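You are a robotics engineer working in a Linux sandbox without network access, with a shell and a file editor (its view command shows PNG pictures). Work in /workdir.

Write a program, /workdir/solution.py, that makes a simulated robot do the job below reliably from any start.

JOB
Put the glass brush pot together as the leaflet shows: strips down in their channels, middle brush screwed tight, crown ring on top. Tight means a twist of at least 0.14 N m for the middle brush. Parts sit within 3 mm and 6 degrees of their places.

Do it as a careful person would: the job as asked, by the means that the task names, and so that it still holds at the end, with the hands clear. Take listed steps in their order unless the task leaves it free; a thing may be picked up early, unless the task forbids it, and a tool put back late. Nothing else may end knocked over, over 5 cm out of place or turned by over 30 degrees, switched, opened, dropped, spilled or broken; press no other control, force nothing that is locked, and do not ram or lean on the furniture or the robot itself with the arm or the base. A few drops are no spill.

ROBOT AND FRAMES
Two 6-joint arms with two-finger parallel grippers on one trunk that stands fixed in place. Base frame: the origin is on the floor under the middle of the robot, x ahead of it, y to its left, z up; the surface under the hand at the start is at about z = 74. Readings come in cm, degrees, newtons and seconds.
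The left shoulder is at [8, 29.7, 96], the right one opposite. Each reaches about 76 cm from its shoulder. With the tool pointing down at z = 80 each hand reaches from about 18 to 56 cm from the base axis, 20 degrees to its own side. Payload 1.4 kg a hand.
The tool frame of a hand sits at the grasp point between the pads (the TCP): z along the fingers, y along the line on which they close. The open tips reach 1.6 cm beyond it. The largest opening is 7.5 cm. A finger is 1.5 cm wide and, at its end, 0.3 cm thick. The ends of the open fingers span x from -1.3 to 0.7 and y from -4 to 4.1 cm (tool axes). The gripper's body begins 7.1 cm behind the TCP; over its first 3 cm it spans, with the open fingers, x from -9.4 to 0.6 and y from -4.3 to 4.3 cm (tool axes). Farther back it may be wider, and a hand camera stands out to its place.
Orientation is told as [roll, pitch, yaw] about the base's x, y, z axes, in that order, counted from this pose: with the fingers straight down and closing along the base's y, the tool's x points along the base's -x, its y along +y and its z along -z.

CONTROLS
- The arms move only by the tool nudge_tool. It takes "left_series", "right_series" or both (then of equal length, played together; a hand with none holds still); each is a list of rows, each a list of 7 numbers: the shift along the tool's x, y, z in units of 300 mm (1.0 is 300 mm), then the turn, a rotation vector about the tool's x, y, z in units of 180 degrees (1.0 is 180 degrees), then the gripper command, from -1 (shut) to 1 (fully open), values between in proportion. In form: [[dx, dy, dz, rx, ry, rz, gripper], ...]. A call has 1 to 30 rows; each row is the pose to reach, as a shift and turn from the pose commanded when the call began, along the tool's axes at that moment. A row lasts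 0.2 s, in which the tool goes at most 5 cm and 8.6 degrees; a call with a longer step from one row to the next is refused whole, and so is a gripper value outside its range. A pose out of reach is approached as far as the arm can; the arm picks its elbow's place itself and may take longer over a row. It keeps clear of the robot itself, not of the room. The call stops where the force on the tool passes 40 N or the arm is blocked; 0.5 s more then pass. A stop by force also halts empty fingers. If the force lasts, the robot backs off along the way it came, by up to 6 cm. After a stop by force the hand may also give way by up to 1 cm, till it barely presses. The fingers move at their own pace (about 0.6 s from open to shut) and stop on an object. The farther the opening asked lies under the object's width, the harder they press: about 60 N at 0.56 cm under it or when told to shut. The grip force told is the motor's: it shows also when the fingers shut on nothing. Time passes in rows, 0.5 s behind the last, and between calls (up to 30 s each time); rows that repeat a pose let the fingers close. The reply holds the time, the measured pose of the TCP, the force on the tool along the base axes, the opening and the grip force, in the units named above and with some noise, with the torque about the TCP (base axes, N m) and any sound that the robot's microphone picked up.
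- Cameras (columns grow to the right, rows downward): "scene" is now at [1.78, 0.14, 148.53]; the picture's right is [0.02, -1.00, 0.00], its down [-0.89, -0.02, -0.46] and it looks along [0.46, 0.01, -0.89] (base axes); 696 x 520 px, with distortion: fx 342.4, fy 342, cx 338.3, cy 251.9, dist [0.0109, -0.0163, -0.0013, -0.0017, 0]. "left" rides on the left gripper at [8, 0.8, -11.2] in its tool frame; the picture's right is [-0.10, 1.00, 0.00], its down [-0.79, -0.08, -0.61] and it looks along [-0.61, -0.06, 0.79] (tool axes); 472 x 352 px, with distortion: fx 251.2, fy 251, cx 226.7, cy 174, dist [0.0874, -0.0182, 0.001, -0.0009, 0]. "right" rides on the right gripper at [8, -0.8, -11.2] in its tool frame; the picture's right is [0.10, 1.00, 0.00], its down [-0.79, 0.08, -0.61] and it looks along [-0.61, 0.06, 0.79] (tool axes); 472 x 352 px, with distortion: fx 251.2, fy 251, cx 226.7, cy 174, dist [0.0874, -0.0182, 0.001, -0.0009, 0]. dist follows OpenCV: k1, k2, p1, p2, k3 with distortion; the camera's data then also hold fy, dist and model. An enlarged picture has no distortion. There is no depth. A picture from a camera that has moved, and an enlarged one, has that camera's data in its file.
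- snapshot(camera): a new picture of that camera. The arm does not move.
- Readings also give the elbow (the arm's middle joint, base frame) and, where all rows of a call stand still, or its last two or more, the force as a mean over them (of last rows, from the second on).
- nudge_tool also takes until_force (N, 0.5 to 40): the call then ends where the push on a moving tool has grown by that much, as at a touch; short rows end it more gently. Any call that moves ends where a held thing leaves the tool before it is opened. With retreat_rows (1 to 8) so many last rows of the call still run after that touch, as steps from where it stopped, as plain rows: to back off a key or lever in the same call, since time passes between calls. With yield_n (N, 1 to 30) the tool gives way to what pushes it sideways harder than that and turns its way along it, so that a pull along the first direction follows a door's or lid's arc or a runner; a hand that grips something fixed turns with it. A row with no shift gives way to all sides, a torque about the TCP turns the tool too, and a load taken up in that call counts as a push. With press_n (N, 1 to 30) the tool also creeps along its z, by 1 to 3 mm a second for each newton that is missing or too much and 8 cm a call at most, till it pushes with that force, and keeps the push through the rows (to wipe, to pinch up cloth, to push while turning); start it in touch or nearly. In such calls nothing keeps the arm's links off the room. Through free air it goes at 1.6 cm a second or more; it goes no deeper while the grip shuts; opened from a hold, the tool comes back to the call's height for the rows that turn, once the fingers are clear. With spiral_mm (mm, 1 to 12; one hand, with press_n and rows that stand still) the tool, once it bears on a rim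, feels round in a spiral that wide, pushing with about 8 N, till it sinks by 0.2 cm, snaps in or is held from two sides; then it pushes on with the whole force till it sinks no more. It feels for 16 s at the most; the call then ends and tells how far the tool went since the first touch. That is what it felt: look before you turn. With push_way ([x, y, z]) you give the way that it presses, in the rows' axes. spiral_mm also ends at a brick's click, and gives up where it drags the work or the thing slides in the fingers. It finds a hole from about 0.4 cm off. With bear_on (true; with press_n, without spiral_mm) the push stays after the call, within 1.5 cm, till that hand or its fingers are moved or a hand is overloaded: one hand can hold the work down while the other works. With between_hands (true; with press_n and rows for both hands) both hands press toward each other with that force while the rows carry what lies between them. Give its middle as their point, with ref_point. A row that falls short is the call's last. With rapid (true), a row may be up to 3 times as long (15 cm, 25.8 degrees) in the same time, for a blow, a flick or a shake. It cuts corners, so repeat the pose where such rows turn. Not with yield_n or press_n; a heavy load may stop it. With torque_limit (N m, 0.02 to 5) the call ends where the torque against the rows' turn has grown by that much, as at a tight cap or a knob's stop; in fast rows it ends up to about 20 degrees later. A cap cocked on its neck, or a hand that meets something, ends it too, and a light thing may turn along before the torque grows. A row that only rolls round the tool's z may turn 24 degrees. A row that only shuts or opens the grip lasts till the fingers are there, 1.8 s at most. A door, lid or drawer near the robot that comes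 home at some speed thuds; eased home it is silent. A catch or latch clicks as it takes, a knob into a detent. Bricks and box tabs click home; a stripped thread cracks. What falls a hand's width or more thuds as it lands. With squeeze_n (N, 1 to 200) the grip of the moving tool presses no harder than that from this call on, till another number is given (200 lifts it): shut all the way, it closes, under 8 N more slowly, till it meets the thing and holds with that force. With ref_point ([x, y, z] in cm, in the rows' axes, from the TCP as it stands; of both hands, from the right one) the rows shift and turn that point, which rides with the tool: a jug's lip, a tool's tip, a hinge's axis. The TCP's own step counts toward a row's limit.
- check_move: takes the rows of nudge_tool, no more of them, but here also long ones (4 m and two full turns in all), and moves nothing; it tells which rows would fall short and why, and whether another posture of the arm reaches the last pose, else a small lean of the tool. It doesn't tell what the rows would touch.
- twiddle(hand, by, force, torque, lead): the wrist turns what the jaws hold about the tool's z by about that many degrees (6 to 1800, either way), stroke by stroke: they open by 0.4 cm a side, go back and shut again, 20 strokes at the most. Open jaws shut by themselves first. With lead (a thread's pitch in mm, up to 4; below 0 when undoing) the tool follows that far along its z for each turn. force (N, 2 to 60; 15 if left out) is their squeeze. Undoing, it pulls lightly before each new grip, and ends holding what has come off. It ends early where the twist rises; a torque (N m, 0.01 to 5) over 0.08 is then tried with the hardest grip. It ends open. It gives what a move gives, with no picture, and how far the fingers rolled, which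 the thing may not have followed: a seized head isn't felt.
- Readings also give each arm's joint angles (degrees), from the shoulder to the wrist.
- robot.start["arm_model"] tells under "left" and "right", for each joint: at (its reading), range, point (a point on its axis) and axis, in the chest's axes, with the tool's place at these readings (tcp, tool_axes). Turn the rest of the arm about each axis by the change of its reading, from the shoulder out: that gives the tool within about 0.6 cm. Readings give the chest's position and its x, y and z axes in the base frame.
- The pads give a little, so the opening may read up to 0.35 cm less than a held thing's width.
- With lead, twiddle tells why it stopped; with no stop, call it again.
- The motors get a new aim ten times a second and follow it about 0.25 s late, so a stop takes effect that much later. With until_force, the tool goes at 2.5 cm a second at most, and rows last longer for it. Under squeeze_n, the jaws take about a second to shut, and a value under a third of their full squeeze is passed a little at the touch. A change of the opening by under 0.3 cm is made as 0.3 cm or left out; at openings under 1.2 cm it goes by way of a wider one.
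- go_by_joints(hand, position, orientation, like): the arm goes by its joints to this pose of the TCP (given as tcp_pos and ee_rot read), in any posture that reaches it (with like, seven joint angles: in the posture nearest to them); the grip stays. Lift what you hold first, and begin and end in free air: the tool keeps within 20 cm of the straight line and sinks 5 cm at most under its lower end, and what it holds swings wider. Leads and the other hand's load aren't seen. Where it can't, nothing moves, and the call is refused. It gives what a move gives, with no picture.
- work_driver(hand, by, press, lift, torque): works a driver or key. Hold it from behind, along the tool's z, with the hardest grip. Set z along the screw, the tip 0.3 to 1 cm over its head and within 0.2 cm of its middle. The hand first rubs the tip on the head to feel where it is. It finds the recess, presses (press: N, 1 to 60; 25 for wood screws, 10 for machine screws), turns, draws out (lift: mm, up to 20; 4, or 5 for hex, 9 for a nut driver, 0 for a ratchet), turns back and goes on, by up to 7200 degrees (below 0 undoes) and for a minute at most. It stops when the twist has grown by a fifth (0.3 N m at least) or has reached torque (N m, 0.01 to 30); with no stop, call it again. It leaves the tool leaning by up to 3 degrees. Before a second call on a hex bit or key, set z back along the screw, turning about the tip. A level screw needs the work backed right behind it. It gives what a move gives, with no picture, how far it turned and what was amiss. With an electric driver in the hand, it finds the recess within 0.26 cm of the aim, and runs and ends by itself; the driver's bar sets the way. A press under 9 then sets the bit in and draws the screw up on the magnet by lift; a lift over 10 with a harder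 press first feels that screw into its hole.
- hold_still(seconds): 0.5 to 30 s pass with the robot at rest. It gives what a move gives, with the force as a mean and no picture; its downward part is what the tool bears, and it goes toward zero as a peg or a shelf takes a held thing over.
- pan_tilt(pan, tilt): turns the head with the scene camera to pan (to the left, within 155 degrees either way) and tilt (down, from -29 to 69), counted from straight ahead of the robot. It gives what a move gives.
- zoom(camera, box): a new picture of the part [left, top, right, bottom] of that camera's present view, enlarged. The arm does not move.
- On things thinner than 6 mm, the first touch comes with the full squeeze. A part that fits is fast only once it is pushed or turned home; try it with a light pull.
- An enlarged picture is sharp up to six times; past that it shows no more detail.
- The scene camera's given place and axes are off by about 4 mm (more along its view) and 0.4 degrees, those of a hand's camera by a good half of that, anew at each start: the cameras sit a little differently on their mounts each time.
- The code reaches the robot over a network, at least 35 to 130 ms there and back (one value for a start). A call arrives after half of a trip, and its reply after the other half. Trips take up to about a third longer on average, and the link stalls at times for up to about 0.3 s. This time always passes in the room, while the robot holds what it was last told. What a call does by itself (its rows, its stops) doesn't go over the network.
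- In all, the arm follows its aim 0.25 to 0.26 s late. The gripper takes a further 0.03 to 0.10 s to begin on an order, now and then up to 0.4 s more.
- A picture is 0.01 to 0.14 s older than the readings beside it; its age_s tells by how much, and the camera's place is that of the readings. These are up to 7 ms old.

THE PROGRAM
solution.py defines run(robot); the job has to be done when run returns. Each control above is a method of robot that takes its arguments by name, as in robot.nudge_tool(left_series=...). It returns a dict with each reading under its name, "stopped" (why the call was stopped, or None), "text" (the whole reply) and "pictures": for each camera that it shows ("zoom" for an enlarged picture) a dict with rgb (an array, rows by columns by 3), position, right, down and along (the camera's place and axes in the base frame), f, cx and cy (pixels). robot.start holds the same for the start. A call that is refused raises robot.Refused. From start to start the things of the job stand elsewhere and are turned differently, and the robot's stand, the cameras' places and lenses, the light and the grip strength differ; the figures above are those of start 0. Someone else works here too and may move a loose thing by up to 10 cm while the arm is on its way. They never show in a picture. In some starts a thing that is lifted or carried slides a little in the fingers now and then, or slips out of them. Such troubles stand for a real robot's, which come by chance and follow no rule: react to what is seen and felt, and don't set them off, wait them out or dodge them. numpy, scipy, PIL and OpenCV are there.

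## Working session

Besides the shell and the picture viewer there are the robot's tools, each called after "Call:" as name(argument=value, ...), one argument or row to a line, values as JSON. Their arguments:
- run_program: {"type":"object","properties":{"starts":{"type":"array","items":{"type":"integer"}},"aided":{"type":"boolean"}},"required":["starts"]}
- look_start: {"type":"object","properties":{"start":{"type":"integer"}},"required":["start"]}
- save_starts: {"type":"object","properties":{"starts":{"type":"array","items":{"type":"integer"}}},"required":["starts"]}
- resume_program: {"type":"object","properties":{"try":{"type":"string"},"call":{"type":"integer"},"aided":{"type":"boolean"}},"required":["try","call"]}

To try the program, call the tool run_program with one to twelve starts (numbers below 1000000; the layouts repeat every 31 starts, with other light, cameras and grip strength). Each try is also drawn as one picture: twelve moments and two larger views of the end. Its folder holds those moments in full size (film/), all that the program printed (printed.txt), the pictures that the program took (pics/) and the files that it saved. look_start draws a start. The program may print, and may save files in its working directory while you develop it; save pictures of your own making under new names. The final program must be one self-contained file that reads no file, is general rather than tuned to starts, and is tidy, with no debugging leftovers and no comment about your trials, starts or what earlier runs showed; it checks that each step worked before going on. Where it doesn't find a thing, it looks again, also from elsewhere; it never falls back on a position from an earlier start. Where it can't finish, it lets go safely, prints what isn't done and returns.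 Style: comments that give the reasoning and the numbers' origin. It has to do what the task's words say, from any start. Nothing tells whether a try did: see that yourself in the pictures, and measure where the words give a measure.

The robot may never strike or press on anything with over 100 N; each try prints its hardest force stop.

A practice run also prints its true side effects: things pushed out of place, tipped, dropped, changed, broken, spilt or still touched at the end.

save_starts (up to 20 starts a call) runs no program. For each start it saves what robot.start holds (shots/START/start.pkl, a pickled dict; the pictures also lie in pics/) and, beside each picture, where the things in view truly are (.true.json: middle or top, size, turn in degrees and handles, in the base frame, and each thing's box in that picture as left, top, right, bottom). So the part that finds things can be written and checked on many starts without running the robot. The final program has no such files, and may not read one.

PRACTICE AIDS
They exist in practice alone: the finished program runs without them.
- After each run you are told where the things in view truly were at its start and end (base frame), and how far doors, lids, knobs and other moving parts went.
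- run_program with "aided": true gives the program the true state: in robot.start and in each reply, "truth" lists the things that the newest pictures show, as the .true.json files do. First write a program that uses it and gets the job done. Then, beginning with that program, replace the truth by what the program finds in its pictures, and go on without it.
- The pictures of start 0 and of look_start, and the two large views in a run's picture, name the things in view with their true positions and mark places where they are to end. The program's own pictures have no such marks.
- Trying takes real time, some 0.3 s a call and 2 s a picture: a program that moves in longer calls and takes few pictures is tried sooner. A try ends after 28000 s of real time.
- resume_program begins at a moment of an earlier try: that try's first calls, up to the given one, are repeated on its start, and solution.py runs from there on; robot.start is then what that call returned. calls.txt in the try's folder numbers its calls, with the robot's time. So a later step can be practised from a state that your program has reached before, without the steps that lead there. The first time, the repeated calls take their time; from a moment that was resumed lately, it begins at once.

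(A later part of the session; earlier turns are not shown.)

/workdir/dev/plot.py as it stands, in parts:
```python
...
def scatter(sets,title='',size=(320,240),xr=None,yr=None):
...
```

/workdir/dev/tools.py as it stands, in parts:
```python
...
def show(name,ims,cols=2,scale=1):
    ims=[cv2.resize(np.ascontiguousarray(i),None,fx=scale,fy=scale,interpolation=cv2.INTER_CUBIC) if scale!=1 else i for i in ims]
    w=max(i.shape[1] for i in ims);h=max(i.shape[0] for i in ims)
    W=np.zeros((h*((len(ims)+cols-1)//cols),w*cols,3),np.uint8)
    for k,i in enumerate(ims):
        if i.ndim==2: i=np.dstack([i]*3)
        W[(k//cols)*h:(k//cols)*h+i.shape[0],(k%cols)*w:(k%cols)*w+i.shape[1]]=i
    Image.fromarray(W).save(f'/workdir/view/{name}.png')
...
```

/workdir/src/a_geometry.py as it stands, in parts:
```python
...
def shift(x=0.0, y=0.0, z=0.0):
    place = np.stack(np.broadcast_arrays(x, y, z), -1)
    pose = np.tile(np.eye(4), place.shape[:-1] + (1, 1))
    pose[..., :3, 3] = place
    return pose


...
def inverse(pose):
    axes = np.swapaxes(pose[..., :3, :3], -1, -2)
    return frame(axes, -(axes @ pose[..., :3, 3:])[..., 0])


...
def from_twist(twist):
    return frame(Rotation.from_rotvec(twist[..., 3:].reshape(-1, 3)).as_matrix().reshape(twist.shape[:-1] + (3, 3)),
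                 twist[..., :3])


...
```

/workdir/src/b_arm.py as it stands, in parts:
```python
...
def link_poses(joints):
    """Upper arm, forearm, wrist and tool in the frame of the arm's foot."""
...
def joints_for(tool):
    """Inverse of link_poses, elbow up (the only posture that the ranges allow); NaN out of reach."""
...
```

View /workdir/view/fric.png

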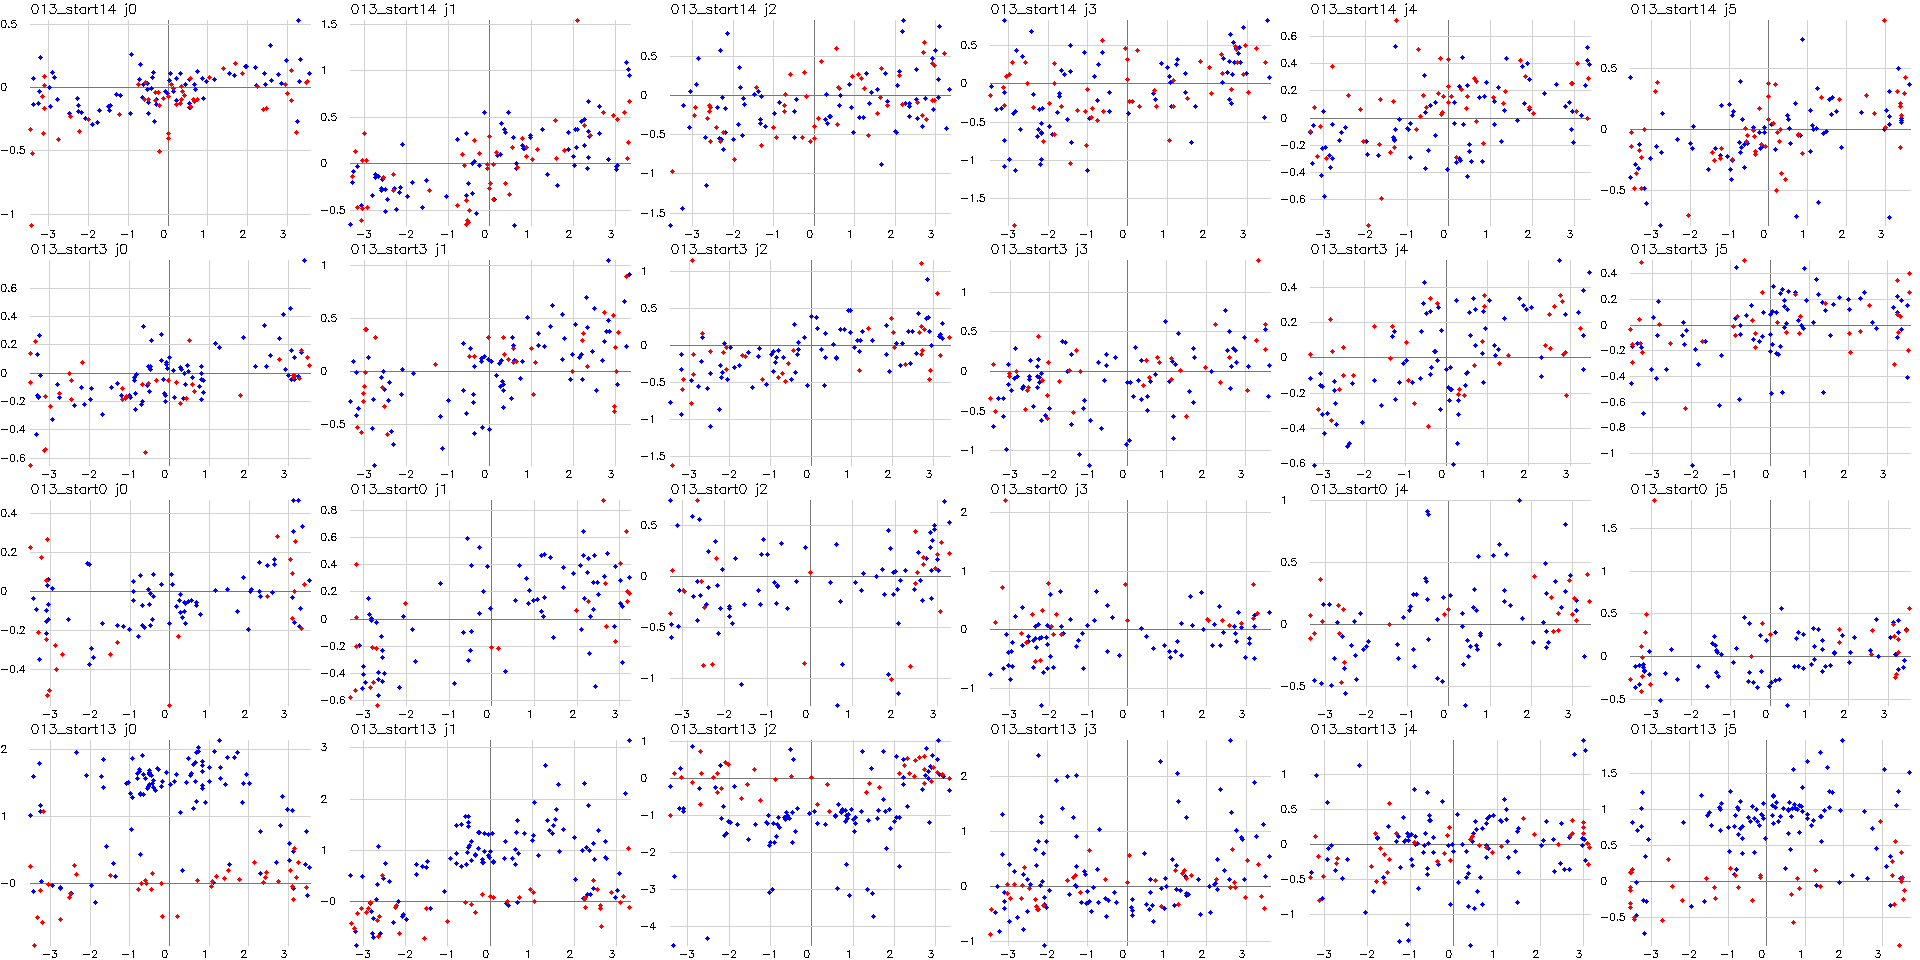

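```bash
cd /workdir; grep '!' runs/013_start13/trace.txt | head; cat > dev/t_fric.py <<'E'
from dev.lib import *
from dev.plot import *
ims=[]
for i,r in enumerate(sys.argv[1:]):
    S=[e for e in log(r) if e['kind']=='send' and not e['stopped']];data={}
    for a,side in(('left',1),('right',-1)):
        s=[e for e in S if e['arm']==a];foot=shift(6,30*side,96)
        q=np.array([e['q'] for e in s]);aim=np.array([e['path'][-1] for e in s]);dq=q-np.array([e['q0'] for e in s])
        c=shift(30,0,100)
        def lead(x): return joints_for(inverse(foot)@c@from_twist(x[:6])@inverse(c)@foot@link_poses(aim)[3])-q
        f=least_squares(lambda x:np.nan_to_num(lead(x)-x[6:]*np.tanh(dq/.5)).ravel(),np.zeros(12),loss='soft_l1',f_scale=.2)
        print(r,a,f.x[:3],np.degrees(f.x[3:6]),'fric',f.x[6:],'rms',f.fun.reshape(-1,6).std(0),'first',(s[0]['aim0']-s[0]['q0']));data[a]=dq,np.nan_to_num(lead(f.x))
    for j in range(6):
        ims.append(scatter([(np.sign(dq[:,j])*np.log10(1+abs(dq[:,j])/.03),l[:,j],c) for (dq,l),c in zip(data.values(),((0,0,255),(255,0,0)))],f'{r} j{j}',yr=(-1,1)))
show('fric',ims,6)
E
./py dev/t_fric.py 013_start14 013_start3 013_start0 013_start13; head -c 1500 runs/013_start13/calls.txt
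```

```text
013_start14 left [-0.04  0.02 -0.01] [ 0.01  0.12 -0.01] fric [0.12 0.26 0.09 0.29 0.18 0.14] rms [0.13 0.29 0.42 0.41 0.22 0.24] first [0. 0. 0. 0. 0. 0.]
013_start14 right [-0.01  0.03 -0.09] [-0.13 -0.02  0.07] fric [0.1  0.36 0.27 0.21 0.13 0.21] rms [0.17 0.32 0.3  0.39 0.23 0.23] first [-0.01 -0.01  0.01 -0.    0.   -0.09]
013_start3 left [-0.03  0.01 -0.01] [-0.02  0.18  0.02] fric [0.15 0.3  0.23 0.14 0.24 0.16] rms [0.16 0.28 0.27 0.34 0.2  0.24] first [0. 0. 0. 0. 0. 0.]
013_start3 right [-0.05  0.02 -0.05] [-0.04  0.01  0.08] fric [0.08 0.2  0.16 0.17 0.08 0.07] rms [0.19 0.3  0.45 0.34 0.19 0.22] first [-0.02 -0.03  0.04 -0.01  0.    0.02]
013_start0 left [-0.03  0.04 -0.04] [ 0.04  0.19 -0.01] fric [0.07 0.22 0.08 0.07 0.16 0.12] rms [0.13 0.24 0.37 0.34 0.29 0.21] first [0. 0. 0. 0. 0. 0.]
013_start0 right [0.02 0.11 0.05] [0.21 0.09 0.03] fric [0.14 0.26 0.15 0.06 0.17 0.11] rms [0.25 0.27 0.4  0.38 0.17 0.27] first [ 0.02  0.06 -0.07  0.08 -0.06 -0.02]
013_start13 left [-1.05 -0.26  0.04] [ 0.35 -0.85 -1.91] fric [0.13 0.37 0.11 0.12 0.16 0.14] rms [0.51 0.47 0.55 0.47 0.34 0.43] first [-0.01  0.02 -0.02  0.    0.    0.01]
013_start13 right [ 0.    0.   -0.07] [-0.05  0.11  0.07] fric [0.1  0.18 0.11 0.13 0.17 0.12] rms [0.3  0.27 0.37 0.29 0.23 0.3 ] first [0. 0. 0. 0. 0. 0.]
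1 2.4 s nudge_tool
2 4.8 s nudge_tool
3 5.9 s pan_tilt
4 6.0 s snapshot
5 6.0 s zoom
6 6.1 s zoom
7 6.5 s zoom
8 7.4 s zoom
9 8.2 s zoom
10 11.7 s nudge_tool
11 11.7 s zoom
12 14.0 s nudge_tool
13 16.0 s nudge_tool
14 16.0 s zoom
15 18.2 s nudge_tool
16 18.2 s zoom
17 20.6 s nudge_tool
18 20.6 s zoom
19 22.4 s nudge_tool
20 22.4 s zoom
21 24.6 s nudge_tool
22 26.6 s nudge_tool
23 28.5 s nudge_tool
24 28.6 s zoom
25 31.2 s nudge_tool
26 33.2 s nudge_tool
27 33.3 s zoom
28 35.3 s nudge_tool
29 35.3 s zoom
30 38.2 s nudge_tool
31 38.3 s zoom
32 40.6 s nudge_tool
33 40.7 s zoom
34 44.1 s nudge_tool
35 45.4 s nudge_tool
36 45.5 s zoom
37 46.0 s zoom
38 49.4 s nudge_tool
39 49.4 s zoom
40 53.5 s nudge_tool
41 53.5 s zoom
42 54.3 s zoom
43 57.1 s nudge_tool
44 57.1 s zoom
45 61.2 s nudge_tool
46 61.3 s zoom
47 62.3 s zoom
48 63.0 s zoom
49 63.7 s zoom
50 64.4 s zoom
51 65.2 s zoom
52 66.0 s zoom
53 68.6 s nudge_tool
54 68.7 s zoom
55 72.4 s nudge_tool
56 72.5 s zoom
57 75.9 s nudge_tool
58 75.9 s zoom
59 80.0 s nudge_tool
60 80.1 s zoom
61 83.9 s nudge_tool
62 84.0 s zoom
63 87.7 s nudge_tool
64 87.8 s zoom
65 92.1 s nudge_tool
66 92.2 s zoom
67 97.2 s nudge_tool
68 97.3 s zoom
69 102.8 s nudge_tool
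70 105.4 s nudge_tool
71 105.5 s zoom
72 107.2 s nudge_tool
73 108.1 s nudge_tool
74 109.7 s nudge_tool
75 110.6 s nudge_tool
76 111.6 s nudge_tool
77 113.4 s nudge_tool
78 118.9 s nudge_tool
79 120.5 s nudge_tool
80 125.5 s nudge_tool
81 125.5 s zoom
82 125.6 s zoom
83 128.5 s nudge_too
```

View /workdir/view/fric.png

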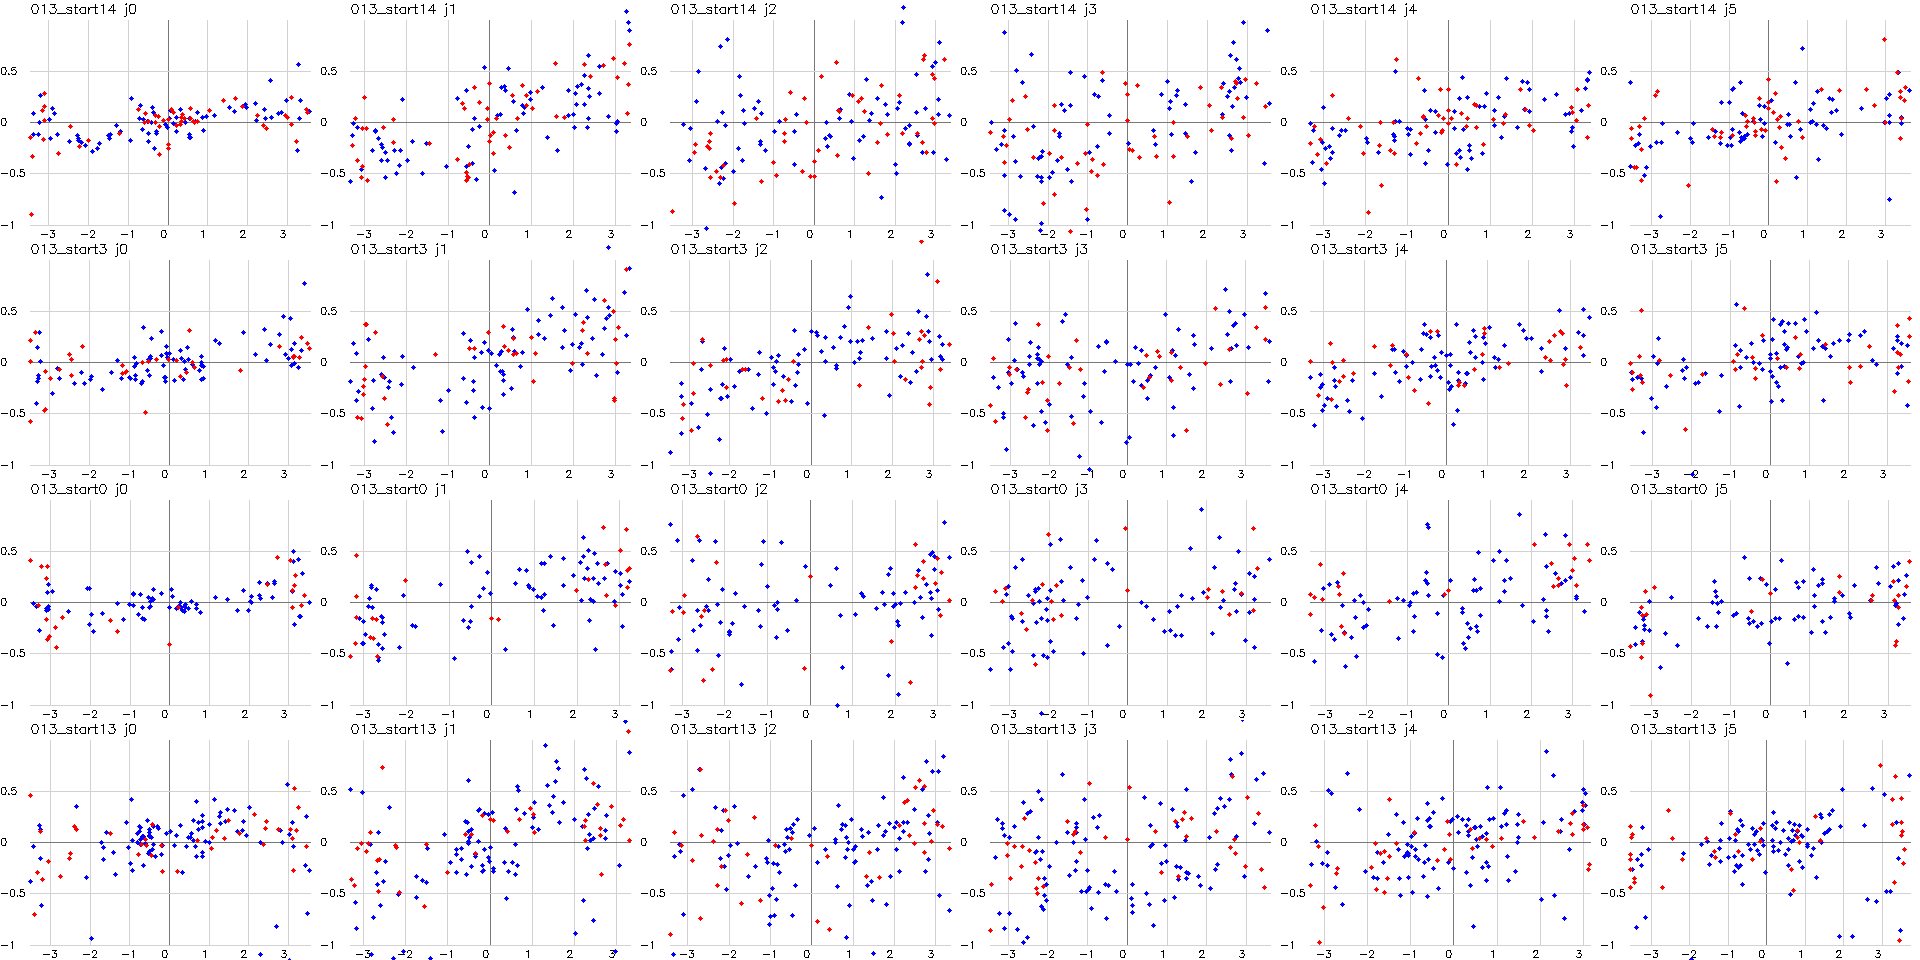

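```bash
cd /workdir; cat > /tmp/a.py <<'E'
from dev.lib import *
def dump(r,a,lo,hi):
    prev=None
    for e in log(r):
        if e['kind']=='send' and e['arm']==a:
            if lo<=e['n']<=hi:
                foot=shift(6,30,96);d=(link_poses(e['path'][-1])[3]-link_poses(e['q'])[3])[:3,3]
                print(e['n'],len(e['path']),'daim',e['path'][-1]-e['aim0'],'dq',e['q']-e['q0'],'lead',e['path'][-1]-e['q'],d, 'creep' if prev is not None and abs(e['q0']-prev).max()>0 else '',(e['q0']-prev) if prev is not None and abs(e['q0']-prev).max()>0 else '')
            prev=e['q']
dump('013_start13','left',0,72)
print()
dump('013_start14','right',127,163)
E
./py /tmp/a.py | cut -c1-230
```

```text
2 9 daim [ 93.95 -31.8   17.3  -10.3    0.22 -43.85] dq [ 94.12 -32.27  17.21  -9.83   0.05 -44.19] lead [-0.18  0.49  0.07 -0.46  0.16  0.35] [ 0.21  0.16 -0.19]  
10 11 daim [-82.97  28.27 -16.22 -20.66 -20.85  39.33] dq [-83.03  28.67 -15.87 -21.39 -20.67  39.47] lead [-0.12  0.08 -0.28  0.27 -0.02  0.21] [-0.07 -0.08  0.08]  
12 7 daim [-16.77  -3.32  22.99 -36.8   28.73 -74.59] dq [-16.83  -2.9   22.4  -36.25  28.73 -74.36] lead [-0.06 -0.34  0.31 -0.28 -0.02 -0.02] [-0.07  0.    0.12]  
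13 7 daim [-16.77  -3.32  22.99 -36.8   28.73 -74.59] dq [-16.75  -3.41  23.01 -36.68  28.62 -74.13] lead [-0.08 -0.25  0.29 -0.39  0.08 -0.48] [-0.08  0.04  0.14]  
15 5 daim [  1.31  30.98 -76.76  92.22  -9.18   0.99] dq [  0.96  30.52 -76.26  91.64  -8.88   0.57] lead [ 0.28  0.21 -0.21  0.18 -0.22 -0.06] [ 0.17  0.1  -0.13]  
17 6 daim [ 33.03 -17.65  46.11 -55.64 -59.84  -1.46] dq [ 32.96 -17.12  45.84 -55.46 -59.66  -1.24] lead [ 0.34 -0.32  0.07 -0.   -0.4  -0.28] [0.08 0.19 0.29]  
19 4 daim [  0.02   3.96 -38.69  52.9    4.82  12.94] dq [  0.35   3.2  -37.73  51.99   4.1   12.61] lead [ 0.01  0.43 -0.9   0.9   0.32  0.05] [ 0.03  0.11 -0.01]  
21 7 daim [ 41.08 -19.46  19.79   2.39  13.8   48.69] dq [ 41.17 -18.41  18.08   3.76  14.02  48.38] lead [-0.08 -0.61  0.81 -0.47  0.1   0.35] [-0.16 -0.07 -0.02]  
22 7 daim [ 41.08 -19.46  19.79   2.39  13.8   48.69] dq [ 40.52 -20.04  20.4    1.8   14.26  49.37] lead [ 0.47 -0.02  0.19  0.13 -0.36 -0.33] [-0.17 -0.   -0.11]  
53 9 daim [-50.47   5.07  24.75   4.92 -24.62 -41.8 ] dq [-50.54   4.93  24.31   4.78 -24.38 -41.57] lead [ 0.02  0.06  0.63  0.04 -0.07 -0.28] [-0.3   0.   -0.21] creep [ 0.51  0.05  0.    0.24 -0.53 -0.28]
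55 4 daim [-26.92  -3.84  -2.98 -12.14   6.3    2.59] dq [-26.87  -3.49  -2.13 -12.32   6.17   2.31] lead [-0.03 -0.29 -0.21  0.22  0.07 -0.01] [0.01 0.01 0.19]  
57 4 daim [ -2.5    8.88   5.22 -38.52  -0.66  21.51] dq [ -2.24   8.34   4.98 -38.18  -0.62  21.05] lead [-0.28  0.25  0.03 -0.11  0.04  0.45] [-0.11 -0.15 -0.13]  
59 5 daim [ 20.36 -19.71   9.18   3.5   10.39 -48.22] dq [ 19.21 -19.27   9.14   3.38  10.78 -47.06] lead [ 0.87 -0.19  0.06  0.   -0.36 -0.72] [0.06 0.38 0.07]  
61 4 daim [ -3.65   8.12   4.62 -28.82   3.44   5.91] dq [ -2.75   6.92   4.83 -28.19   3.1    5.11] lead [-0.03  1.01 -0.15 -0.63 -0.01  0.08] [ 0.24 -0.08 -0.3 ]  
63 6 daim [  6.11  34.22 -38.19  25.64 -26.18 -48.04] dq [  5.94  34.68 -37.54  24.16 -25.97 -47.69] lead [ 0.15  0.54 -0.8   0.85 -0.22 -0.27] [ 0.1   0.04 -0.09]  
65 4 daim [-9.15 -1.41 -5.8   4.23 31.97 -2.77] dq [-8.85 -0.73 -6.35  5.02 31.69 -2.69] lead [-0.16 -0.14 -0.25  0.06  0.06 -0.35] [ 0.06 -0.15  0.3 ]  
67 9 daim [ 15.78  -6.19  13.13   1.53 -16.9   89.75] dq [ 15.32  -5.92  12.31   2.1  -16.47  89.36] lead [ 0.3  -0.41  0.56 -0.5  -0.37  0.04] [-0.06  0.1   0.04]  
70 10 daim [29.76 -6.33 37.17  9.2   3.91 82.53] dq [28.85 -7.12 37.62  8.39  3.5  81.34] lead [1.1  0.39 0.1  0.3  0.05 1.25] [-0.17  0.19 -0.09] creep [ 0.12 -0.01  0.01  0.   -0.01 -0.02]
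72 4 daim [ -0.87   6.86   3.73 -10.13   0.46   3.48] dq [ 0.03  7.12  3.24 -9.96  0.15  2.78] lead [0.2  0.13 0.6  0.13 0.37 1.96] [-0.38 -0.11 -0.15]  

127 4 daim [0. 0. 0. 0. 0. 0.] dq [0. 0. 0. 0. 0. 0.] lead [-0.36 -0.27 -0.54  0.32  0.23  0.37] [ 0.19 -0.18  0.5 ] creep [ 0.02 -0.02  0.03 -0.04 -0.07 -0.1 ]
131 4 daim [-0.33  0.59  2.24 -3.02  0.58  0.56] dq [-0.48  0.28  1.34 -2.03  0.62  0.67] lead [-0.21  0.05  0.35 -0.66  0.2   0.26] [ 0.18 -0.06 -0.12]  
132 2 daim [ 0.05  0.32  0.9  -0.98 -0.04 -0.11] dq [-0.02  0.19  1.27 -1.34  0.   -0.02] lead [-0.14  0.17 -0.02 -0.3   0.15  0.17] [ 0.16 -0.01 -0.05]  
133 2 daim [ 0.07  0.12 -0.37  0.36 -0.04 -0.09] dq [0. 0. 0. 0. 0. 0.] lead [-0.07  0.3  -0.39  0.06  0.11  0.09] [0.14 0.04 0.01]  
134 2 daim [ 0.07  0.12 -0.37  0.36 -0.04 -0.09] dq [ 0.11  0.15 -0.23  0.38 -0.09  0.02] lead [-0.1   0.27 -0.53  0.04  0.16 -0.02] [0.2  0.06 0.13]  
135 2 daim [ 0.04 -0.02 -0.14 -0.02  0.05 -0.11] dq [-0.02  0.07 -0.27  0.11  0.05 -0.01] lead [-0.04  0.18 -0.4  -0.09  0.16 -0.12] [0.16 0.11 0.15]  
136 2 daim [ 0.05 -0.09  0.13 -0.13 -0.   -0.1 ] dq [ 0.04 -0.02  0.01  0.   -0.02 -0.03] lead [-0.03  0.1  -0.29 -0.23  0.18 -0.18] [0.15 0.12 0.16]  
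139 4 daim [ 0.06 -0.16 -3.25  3.74 -0.15  0.13] dq [ 0.01 -0.   -2.73  3.3  -0.01 -0.04] lead [ 0.02 -0.05 -0.81  0.21  0.04 -0.01] [0.17 0.12 0.52]  
144 4 daim [-0.    0.07  2.54 -3.12  0.24  0.01] dq [ 0.01 -0.11  1.93 -2.74  0.03 -0.08] lead [-0.    0.1  -0.13 -0.26  0.21  0.01] [0.1  0.11 0.07] creep [ 0.02  0.02 -0.08  0.08  0.05  0.07]
145 2 daim [ 0.01  0.18  0.61 -0.39  0.21  0.09] dq [ 0.1   0.2   0.23 -0.21 -0.02  0.15] lead [-0.09  0.08  0.25 -0.44  0.44 -0.04] [ 0.03  0.07 -0.11]  
146 2 daim [-0.02 -0.02  0.37 -0.18  0.23 -0.05] dq [ 0.02  0.11  0.4  -0.14  0.56 -0.04] lead [-0.13 -0.04  0.22 -0.48  0.1  -0.06] [ 0.11 -0.02 -0.01]  
147 2 daim [-0.03 -0.13 -0.03 -0.04 -0.33 -0.02] dq [-0.07  0.04  0.09 -0.2  -0.14  0.03] lead [-0.1  -0.21  0.1  -0.32 -0.09 -0.1 ] [ 0.11 -0.05  0.16]  
148 2 daim [-0.02 -0.17 -0.12  0.16 -0.19 -0.04] dq [-0.14  0.01 -0.02  0.13  0.02 -0.  ] lead [ 0.03 -0.39 -0.01 -0.29 -0.29 -0.14] [ 0.11 -0.    0.34]  
149 2 daim [ 0.02 -0.17 -0.11  0.03 -0.2  -0.04] dq [ 0.14 -0.06 -0.13  0.03 -0.61 -0.08] lead [-0.09 -0.5   0.02 -0.29  0.12 -0.09] [0.08 0.   0.44]  
152 4 daim [-0.04 -0.19  0.18 -0.17  0.26 -0.03] dq [-0.03 -0.07  0.09 -0.09  0.09 -0.08] lead [-0.1  -0.62  0.11 -0.36  0.29 -0.04] [0.04 0.02 0.49]  
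153 2 daim [ 0.01 -0.12  0.09 -0.07  0.17  0.05] dq [-0.01 -0.08 -0.08  0.3   0.31  0.2 ] lead [-0.08 -0.66  0.28 -0.74  0.15 -0.2 ] [0.11 0.04 0.48]  
154 2 daim [ 0.01 -0.04  0.17 -0.37 -0.14 -0.15] dq [-0.03 -0.07  0.01 -0.3  -0.02  0.05] lead [-0.04 -0.63  0.44 -0.81  0.02 -0.4 ] [0.06 0.04 0.37]  
155 2 daim [ 0.02  0.03  0.16 -0.07 -0.13 -0.21] dq [ 0.05 -0.15  0.51 -0.52 -0.12 -0.46] lead [-0.06 -0.45  0.09 -0.35  0.01 -0.15] [ 0.07 -0.    0.36]  
156 2 daim [ 0.01  0.18 -0.35  0.45 -0.01  0.25] dq [ 0.04  0.06 -0.14  0.39 -0.08  0.15] lead [-0.09 -0.34 -0.12 -0.29  0.08 -0.05] [0.14 0.02 0.4 ]  
157 2 daim [ 0.    0.12 -0.21  0.06  0.07  0.1 ] dq [ 0.03  0.   -0.13  0.01 -0.01  0.01] lead [-0.12 -0.22 -0.2  -0.23  0.16  0.05] [0.16 0.02 0.35]  
160 8 daim [-0.06  0.42  4.17 -4.51 -0.04 -0.01] dq [-0.09 -0.04  3.71 -4.    0.05  0.03] lead [-0.1   0.25  0.26 -0.75  0.07  0.  ] [ 0.19  0.03 -0.2 ]  
163 12 daim [  0.94   4.94  16.16 -21.99  -3.26  -3.97] dq [  0.69   3.64  15.74 -20.9   -2.41  -3.27] lead [ 0.15  1.55  0.68 -1.84 -0.78 -0.7 ] [ 0.11 -0.   -1.25]  
```

```bash
cd /workdir && ls && wc -l src/*.py dev/*.py && cat mk.sh && cat src/a_geometry.py src/b_arm.py
```

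```text
dev
k0.py
mk.sh
mont.py
pics
py
runs
shots
solution.py
src
start0
t.py
view
   182 src/a_geometry.py
   172 src/b_arm.py
   401 src/c_vision.py
   215 src/d_parts.py
   242 src/e_rig.py
   268 src/f_survey.py
   164 src/g_plan.py
   116 src/h_job.py
    87 dev/base0.py
    32 dev/calstudy.py
    31 dev/calstudy2.py
    26 dev/e1.py
    39 dev/e2.py
    12 dev/e3.py
    13 dev/e4.py
     7 dev/e5.py
     8 dev/e6.py
     6 dev/ed.py
    58 dev/fake.py
    44 dev/fit0.py
    27 dev/lib.py
    12 dev/plot.py
    19 dev/recal.py
    17 dev/t_find.py
    15 dev/t_fric.py
    19 dev/t_loc.py
    18 dev/t_loc2.py
    37 dev/t_plan.py
    34 dev/t_shape.py
    31 dev/t_strips.py
    46 dev/tools.py
    80 dev/wrap.py
  2478 total
#!/bin/bash
cat src/[a-z]_*.py "$@" > solution.py; python -c "import solution"
"""Put the glass brush pot together: six strips, the middle brush, the crown ring.

The arms are soft and their readings are off by degrees, while a strip has half a millimetre
of play in its channel. So everything rests on sight: models of the parts are fitted to the
edges in enlarged pictures, the pot (stuck to the table) serves as the target on which cameras
and arms are calibrated, and each part is lined up over its place with two cameras at once.

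Lengths are in cm and angles in degrees, poses are 4 x 4 matrices in the base frame, and a
twist is a small change of a pose along its own axes: three shifts (cm), three turns (rad).
"""
import cv2
import numpy as np
from scipy.linalg import block_diag
from scipy.optimize import least_squares, linear_sum_assignment
from scipy.sparse.csgraph import dijkstra
from scipy.spatial import ConvexHull
from scipy.spatial.transform import Rotation

X, Y, Z = 0, 1, 2
UP = np.array([0.0, 0.0, 1.0])
TABLE = 74.0


class Setback(Exception):
    """A step went wrong in a way that a fresh look and another attempt may mend."""


# ---------------------------------------------------------------- poses (all work on stacks)

def shift(x=0.0, y=0.0, z=0.0):
    place = np.stack(np.broadcast_arrays(x, y, z), -1)
    pose = np.tile(np.eye(4), place.shape[:-1] + (1, 1))
    pose[..., :3, 3] = place
    return pose


def spin(axis, degrees):
    angle = np.radians(degrees)
    pose = np.tile(np.eye(4), np.shape(angle) + (1, 1))
    i, j = (axis + 1) % 3, (axis + 2) % 3
    pose[..., i, i] = pose[..., j, j] = np.cos(angle)
    pose[..., j, i] = np.sin(angle)
    pose[..., i, j] = -np.sin(angle)
    return pose


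def frame(axes, place):
    pose = shift(*np.moveaxis(np.asarray(place, float), -1, 0))
    pose[..., :3, :3] = axes
    return pose


def inverse(pose):
    axes = np.swapaxes(pose[..., :3, :3], -1, -2)
    return frame(axes, -(axes @ pose[..., :3, 3:])[..., 0])


def placed(pose, points):
    """The n x 3 points as each pose of the stack carries them."""
    return np.asarray(points) @ np.swapaxes(pose[..., :3, :3], -1, -2) + pose[..., None, :3, 3]


def from_twist(twist):
    return frame(Rotation.from_rotvec(twist[..., 3:].reshape(-1, 3)).as_matrix().reshape(twist.shape[:-1] + (3, 3)),
                 twist[..., :3])


def to_twist(pose):
    return np.concatenate([pose[..., :3, 3], Rotation.from_matrix(pose[..., :3, :3]).as_rotvec()], -1)


def between(a, b, shares):
    """Poses on the straight way from a to b."""
    return a @ from_twist(np.multiply.outer(shares, to_twist(inverse(a) @ b)))


def distance(a, b):
    """How far two poses are apart, in cm and in degrees."""
    step = inverse(a) @ b
    cosine = (np.trace(step[..., :3, :3], axis1=-2, axis2=-1) - 1) / 2
    return length(step[..., :3, 3]), np.degrees(np.arccos(np.clip(cosine, -1, 1)))


def length(vectors):
    return np.linalg.norm(vectors, axis=-1)


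def unit(vectors):
    return vectors / np.maximum(length(vectors), 1e-9)[..., None]


def spread(cm, degrees):
    """Covariance of a twist from its standard deviations (one number or one per axis each)."""
    return np.diag(np.r_[np.broadcast_to(cm, 3), np.radians(np.broadcast_to(degrees, 3))] ** 2)


def carried(covariance, pose):
    """A twist's covariance, told along the axes of a frame in which its own frame has this pose."""
    adjoint = np.zeros((6, 6))
    adjoint[:3, :3] = adjoint[3:, 3:] = pose[:3, :3]
    adjoint[:3, 3:] = np.cross(pose[:3, 3], pose[:3, :3].T).T
    return adjoint @ covariance @ adjoint.T


def beads(start, end, radius, count):
    """A row of equal balls (x, y, z, radius): the stuff that moving bodies are modelled of."""
    return np.c_[np.linspace(start, end, count), np.full(count, radius)]


def placed_balls(pose, balls):
    middles = placed(pose, balls[..., :3])
    return np.concatenate([middles, np.broadcast_to(balls[..., 3:], middles.shape[:-1] + (1,))], -1)


def ball_gap(balls, others):
    """Least gap between two (stacks of) sets of balls."""
    a, b = balls[..., :3], others[..., :3]
    square = (a * a).sum(-1)[..., None] + (b * b).sum(-1)[..., None, :] - 2 * a @ np.swapaxes(b, -1, -2)
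    return (np.sqrt(np.maximum(square, 0)) - balls[..., 3:] - others[..., None, :, 3]).min((-1, -2))


class Block:
    """A box between two corners; if turned, the tube that it sweeps about z, with x as the radius."""

    def __init__(self, low, high, turned=False, pose=np.eye(4)):
        self.low, self.high, self.turned, self.pose = np.array(low, float), np.array(high, float), turned, pose

    def at(self, pose):
        return Block(self.low, self.high, self.turned, pose @ self.pose)

    def corners(self):
        if self.turned:
            own = placed(spin(Z, np.arange(0, 360, 15)), [(self.high[X], 0, z) for z in (self.low[Z], self.high[Z])])
        else:
            own = np.stack(np.meshgrid(*zip(self.low, self.high)), -1)
        return placed(self.pose, own.reshape(-1, 3))

    def gap(self, points):
        """Distance from the surface, below zero inside."""
        x, y, z = np.moveaxis((points - self.pose[:3, 3]) @ self.pose[:3, :3], -1, 0)
        axes = ((X, np.sqrt(x * x + y * y)), (Z, z)) if self.turned else ((X, x), (Y, y), (Z, z))
        beyond = [np.maximum(self.low[axis] - value, value - self.high[axis]) for axis, value in axes]
        return np.sqrt(sum(np.maximum(b, 0) ** 2 for b in beyond)) + np.minimum(np.maximum.reduce(beyond), 0)

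    def hides(self, points, sights):
        """Does the box lie on the way from the points along their sight lines?"""
        sights = np.where(abs(sights) < 1e-6, 1e-6, sights)
        near, far = (self.low - points) / sights, (self.high - points) / sights
        return np.maximum(np.minimum(near, far).max(-1), 0) < np.maximum(near, far).min(-1)

    def patches(self, spacing):
        """Bits of the surface: their middles, and their normals with the area as length."""
        size, found = self.high - self.low, []
        counts = np.maximum(np.round(size / spacing), 1).astype(int)
        ticks = [low + (np.arange(n) + 0.5) * span / n for low, span, n in zip(self.low, size, counts)]
        for axis in (X, Z) if self.turned else (X, Y, Z):
            for sign, level in ((-1, self.low[axis]), (1, self.high[axis])):
                grid = np.stack(np.meshgrid(*ticks[:axis], [level], *ticks[axis + 1:]), -1).reshape(-1, 3)
                for point in grid:
                    area = sign * np.eye(3)[axis] * np.prod(np.delete(size / counts, axis))
                    if not self.turned:
                        found.append((point, area))
                    elif point[X] > 0:
                        count = max(6, round(2 * np.pi * point[X] / spacing))
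                        turns = spin(Z, np.arange(count) * 360 / count)[:, :3, :3]
                        found += zip(turns @ point, turns @ area * 2 * np.pi * point[X] / count)
        points, areas = map(np.array, zip(*found))
        return placed(self.pose, points), areas @ self.pose[:3, :3].T


def tube(inner, outer, bottom, top):
    """A solid cylinder has inner = -outer."""
    return Block((inner, -0.5, bottom), (outer, 0.5, top), turned=True)


def room(blocks, balls, floor=TABLE):
    """Least gap between (a stack of) sets of balls and the blocks or the table."""
    middles = balls[..., :3].astype(np.float32)
    gaps = middles[..., 2] - floor
    for block in blocks:
        gaps = np.minimum(gaps, block.gap(middles))
    return (gaps - balls[..., 3]).min(-1)

# ---------------------------------------------------------------- the arms

# Link lengths and joint ranges are those of robot.start["arm_model"], with both arms' angles
# counted the same way round and zero where the upper arm stands upright and the tool points down.
UPPER_ARM, FOREARM, WRIST_DROP = 26.4, (24.5, 0.0, 6.0), 7.4
TOOL_DOWN = np.diag([-1.0, 1.0, -1.0, 1.0])
TCP_FROM_WRIST = np.array([4.4, 0.0, 16.63])
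JOINT_LOW = np.array([-100.0, -88.0, -88.0, -178.0, -88.0, -118.0])
JOINT_HIGH = np.array([100.0, 118.0, 85.0, -2.0, 88.0, 118.0])
REACH_PER_DEGREE = np.array([1.0, 0.9, 0.7, 0.5, 0.45, 0.25])  # cm that each joint moves the hand at most
OPEN = 7.5       # largest opening
PLAY = 0.13      # the first joint truly lags its reading by about this much, either way
FINGERTIP = 1.6  # how far the tips reach beyond the TCP

# The hand as balls, in tool axes, measured on side views of it. A finger is a triangular plate
# with its straight edge at x = 0.65, 0.3 thick at the tip and 2.4 at its root; y counts from its pad.
FINGER = np.vstack([
    beads((0.4, 0.2, 1.35), (-0.3, 0.2, 1.35), 0.25, 3),
    beads((0.4, 0.25, 0.85), (-0.8, 0.25, 0.85), 0.28, 4),
    beads((0.35, 0.3, 0.2), (-1.4, 0.3, 0.2), 0.33, 4),
    beads((0.3, 0.35, -0.55), (-2.1, 0.35, -0.55), 0.4, 4),
    beads((0.2, 0.45, -1.4), (-2.8, 0.45, -1.4), 0.5, 4),
    beads((0.0, 0.7, -2.6), (-3.7, 0.7, -2.6), 0.75, 4),
    beads((-0.3, 1.0, -4.1), (-5.2, 1.0, -4.1), 1.05, 4),
    beads((-0.5, 1.25, -6.3), (-8.5, 1.25, -6.3), 1.4, 5)])
PALM = np.vstack([beads((-0.7, y, -8.3), (-8.3, y, -8.3), 1.55, 4) for y in (-3.0, 0.0, 3.0)] + [
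    beads((-4.4, 0, -12.0), (-4.4, 0, -16.0), 3.2, 2),
    beads((-0.5, 0, -12.2), (6.0, 0, -12.2), 1.0, 5),  # the camera's stalk
    [(8.5, 0, -12.2, 2.4), (-8.5, 0, -10.2, 1.8)]])
LINKS = (beads((0, 0, 5), (0, 0, UPPER_ARM), 4.8, 4),
         beads((5, 0, 6), (22, 0, 6), 4.2, 4),
         np.array([(0, 0, 0, 4.6), (4.5, 0, -2.5, 4.0), (5.5, 0, -7.4, 4.4)]))


def hand_balls(opening):
    finger = FINGER + np.multiply.outer(opening, [[0, 0.5, 0, 0]])
    return np.concatenate([finger, finger * [1, -1, 1, 1], np.broadcast_to(PALM, np.shape(opening) + PALM.shape)], -2)


def own_gap(balls):
    """Gap between an arm's hand and its upper arm and elbow, whose balls are a centimetre too big there."""
    return ball_gap(balls[..., :6, :], balls[..., 11:, :]) + 1


def link_poses(joints):
    """Upper arm, forearm, wrist and tool in the frame of the arm's foot."""
    q = np.moveaxis(joints, -1, 0)
    upper = spin(Z, q[0]) @ shift(x=2.0) @ spin(Y, q[1])
    fore = upper @ shift(z=UPPER_ARM) @ spin(Y, q[2])
    wrist = fore @ shift(*FOREARM) @ spin(Y, q[3])
    tool = wrist @ shift(z=-WRIST_DROP) @ spin(X, q[4]) @ spin(Z, q[5]) @ TOOL_DOWN @ shift(*TCP_FROM_WRIST)
    return upper, fore, wrist, tool


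def joints_for(tool):
    """Inverse of link_poses, elbow up (the only posture that the ranges allow); NaN out of reach."""
    x, y, z = np.moveaxis(tool[..., :3, 3] - tool[..., :3, :3] @ TCP_FROM_WRIST, -1, 0)
    swing = np.arctan2(y, x)
    rest = spin(Z, -np.degrees(swing)) @ tool @ TOOL_DOWN
    pitch = (np.arctan2(rest[..., 0, 2], rest[..., 2, 2]) + 4.2) % (2 * np.pi) - 4.2
    lean = np.arcsin(np.clip(-rest[..., 1, 2], -1, 1))
    roll = np.arctan2(rest[..., 1, 0], rest[..., 1, 1])
    out = np.hypot(x, y) - 2.0 + WRIST_DROP * np.sin(pitch)
    up = z + WRIST_DROP * np.cos(pitch)
    forearm = length(FOREARM)
    cosine = (out ** 2 + up ** 2 - UPPER_ARM ** 2 - forearm ** 2) / (2 * UPPER_ARM * forearm)
    bend = np.arccos(np.where(abs(cosine) < 1, cosine, np.nan))
    shoulder = np.arctan2(out, up) - np.arctan2(forearm * np.sin(bend), UPPER_ARM + forearm * cosine)
    elbow = bend - np.arctan2(FOREARM[0], FOREARM[2])
    return np.degrees(np.stack([swing, shoulder, elbow, pitch - shoulder - elbow, lean, roll], -1))


def joint_room(joints):
    """Degrees left to the nearest end of a range; the stretched elbow (-76) counts as one."""
    room = np.minimum(joints - JOINT_LOW, JOINT_HIGH - joints).min(-1)
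    return np.nan_to_num(np.minimum(room, (joints[..., 2] + 76) / 3), nan=-90.0)


class Arm:
    """One arm: what it reads, what it was told, and where it truly is."""

    # What calibration solves for, with the sizes that the robot's description lets one expect:
    # joint zeros, the camera's mount, the arm's foot, sag of the three lifting joints per cm of
    # lever, and the play in the first joint (the only one that gravity doesn't hold to one side).
    ERRORS = np.r_[0.8, 0.8, 1.0, 3.0, 3.0, 3.5, [0.25] * 3, [0.005] * 3, [0.45] * 3, 0.014, 0.014, 0.006,
                   0.01, 0.01, 0.03, 0.08]

    def __init__(self, name, start):
        self.name = name
        self.side = 1 if name == "left" else -1
        self.foot = shift(6.0, 30.0 * self.side, 96.0)
        self.errors = np.zeros(len(self.ERRORS))
        self.sightings = []
        self.joints = None
        self.play = 0.0                 # -1 .. 1: the side of its play that the first joint lies on
        self.read(start)
        self.aim = self.joints.copy()   # the commanded joints; no reading tells them
        self.opening = OPEN             # commanded
        self.part = self.grasp = None   # the part held, and its pose in the tool's frame
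        self.mount = inverse(self.as_read(self.joints)) @ camera_pose(start["pictures"][name])
        # Swung outward and drawn in, the arm hides nothing of the table from the head.
        self.parked = np.array([50.0 * self.side, -15.0, 10.0, -20.0, 0.0, 0.0])

    def read(self, reply):
        turn = Rotation.from_euler("xyz", reply[self.name + "_ee_rot"], degrees=True).as_matrix()
        joints = joints_for(inverse(self.foot) @ frame(turn, reply[self.name + "_tcp_pos"]) @ TOOL_DOWN)
        if self.joints is not None:
            self.play = np.clip(self.play + (joints[0] - self.joints[0]) / PLAY, -1, 1)
        self.joints = joints
        self.force = np.array(reply[self.name + "_contact_force"])
        self.torque = np.array(reply[self.name + "_wrist_torque"])
        self.gap = reply[self.name + "_finger_gap"]

    def as_read(self, joints):
        return self.foot @ link_poses(joints)[3]

    def true_joints(self, joints, errors, play):
        true = joints + errors[:6]
        pitch = np.radians(np.cumsum(true[..., 1:4], -1))
        hand = -15 * np.sin(pitch[..., 2])
        fore = hand / 2 + FOREARM[0] * np.cos(pitch[..., 1])
        whole = fore + UPPER_ARM * np.sin(pitch[..., 0])
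        true[..., 1:4] += errors[18:21] * np.stack([whole, fore, hand], -1)
        true[..., 0] -= (PLAY + errors[21]) * play
        return true

    def links(self, joints, play=0.0, errors=None):
        errors = self.errors if errors is None else errors
        foot = self.foot @ from_twist(errors[12:18])
        return [foot @ link for link in link_poses(self.true_joints(joints, errors, play))]

    @property
    def tool(self):
        return self.links(self.joints, self.play)[3]

    def camera(self, joints, play=0.0, errors=None):
        errors = self.errors if errors is None else errors
        return self.links(joints, play, errors)[3] @ self.mount @ from_twist(errors[6:12])

    def solve(self, tool, play=0.0):
        """The joint readings at which the tool truly has this pose."""
        true = joints_for(inverse(self.foot @ from_twist(self.errors[12:18])) @ tool)
        guess = true - self.errors[:6]
        return guess + true - self.true_joints(guess, self.errors, play)

    def balls(self, joints, opening=None, load=None):
        """The arm as balls; load is more balls in the tool's frame."""
        hand = hand_balls(self.gap if opening is None else opening)
        bodies = LINKS + (hand if load is None else np.vstack([hand, load]),)
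        return np.concatenate([placed_balls(*pair) for pair in zip(self.links(joints), bodies)], -2)

    @property
    def load(self):
        return None if self.part is None else placed_balls(self.grasp, self.part.balls)

    def calibrate(self, picture, pot, seen, covariance):
        """Take in one more sighting of the pot by the hand's camera, and solve for the errors anew."""
        # The floor is what this model of the arm leaves unexplained.
        weight = np.linalg.cholesky(np.linalg.inv(covariance + spread(0.05, 0.1))).T
        self.sightings.append((picture.joints, picture.play, inverse(picture.pose) @ seen, weight))
        joints, plays, views, weights = map(np.array, zip(*self.sightings))

        def misfit(scaled):
            miss = to_twist(inverse(pot) @ self.camera(joints, plays, scaled * self.ERRORS) @ views)
            miss = (weights @ miss[..., None])[..., 0]
            # Softened beyond three deviations, so that one false fit can't bend the whole.
            return np.r_[(miss / (1 + (length(miss)[:, None] / 6) ** 2) ** 0.25).ravel(), scaled]

        answer = least_squares(misfit, self.errors / self.ERRORS)
        self.errors = answer.x * self.ERRORS
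```

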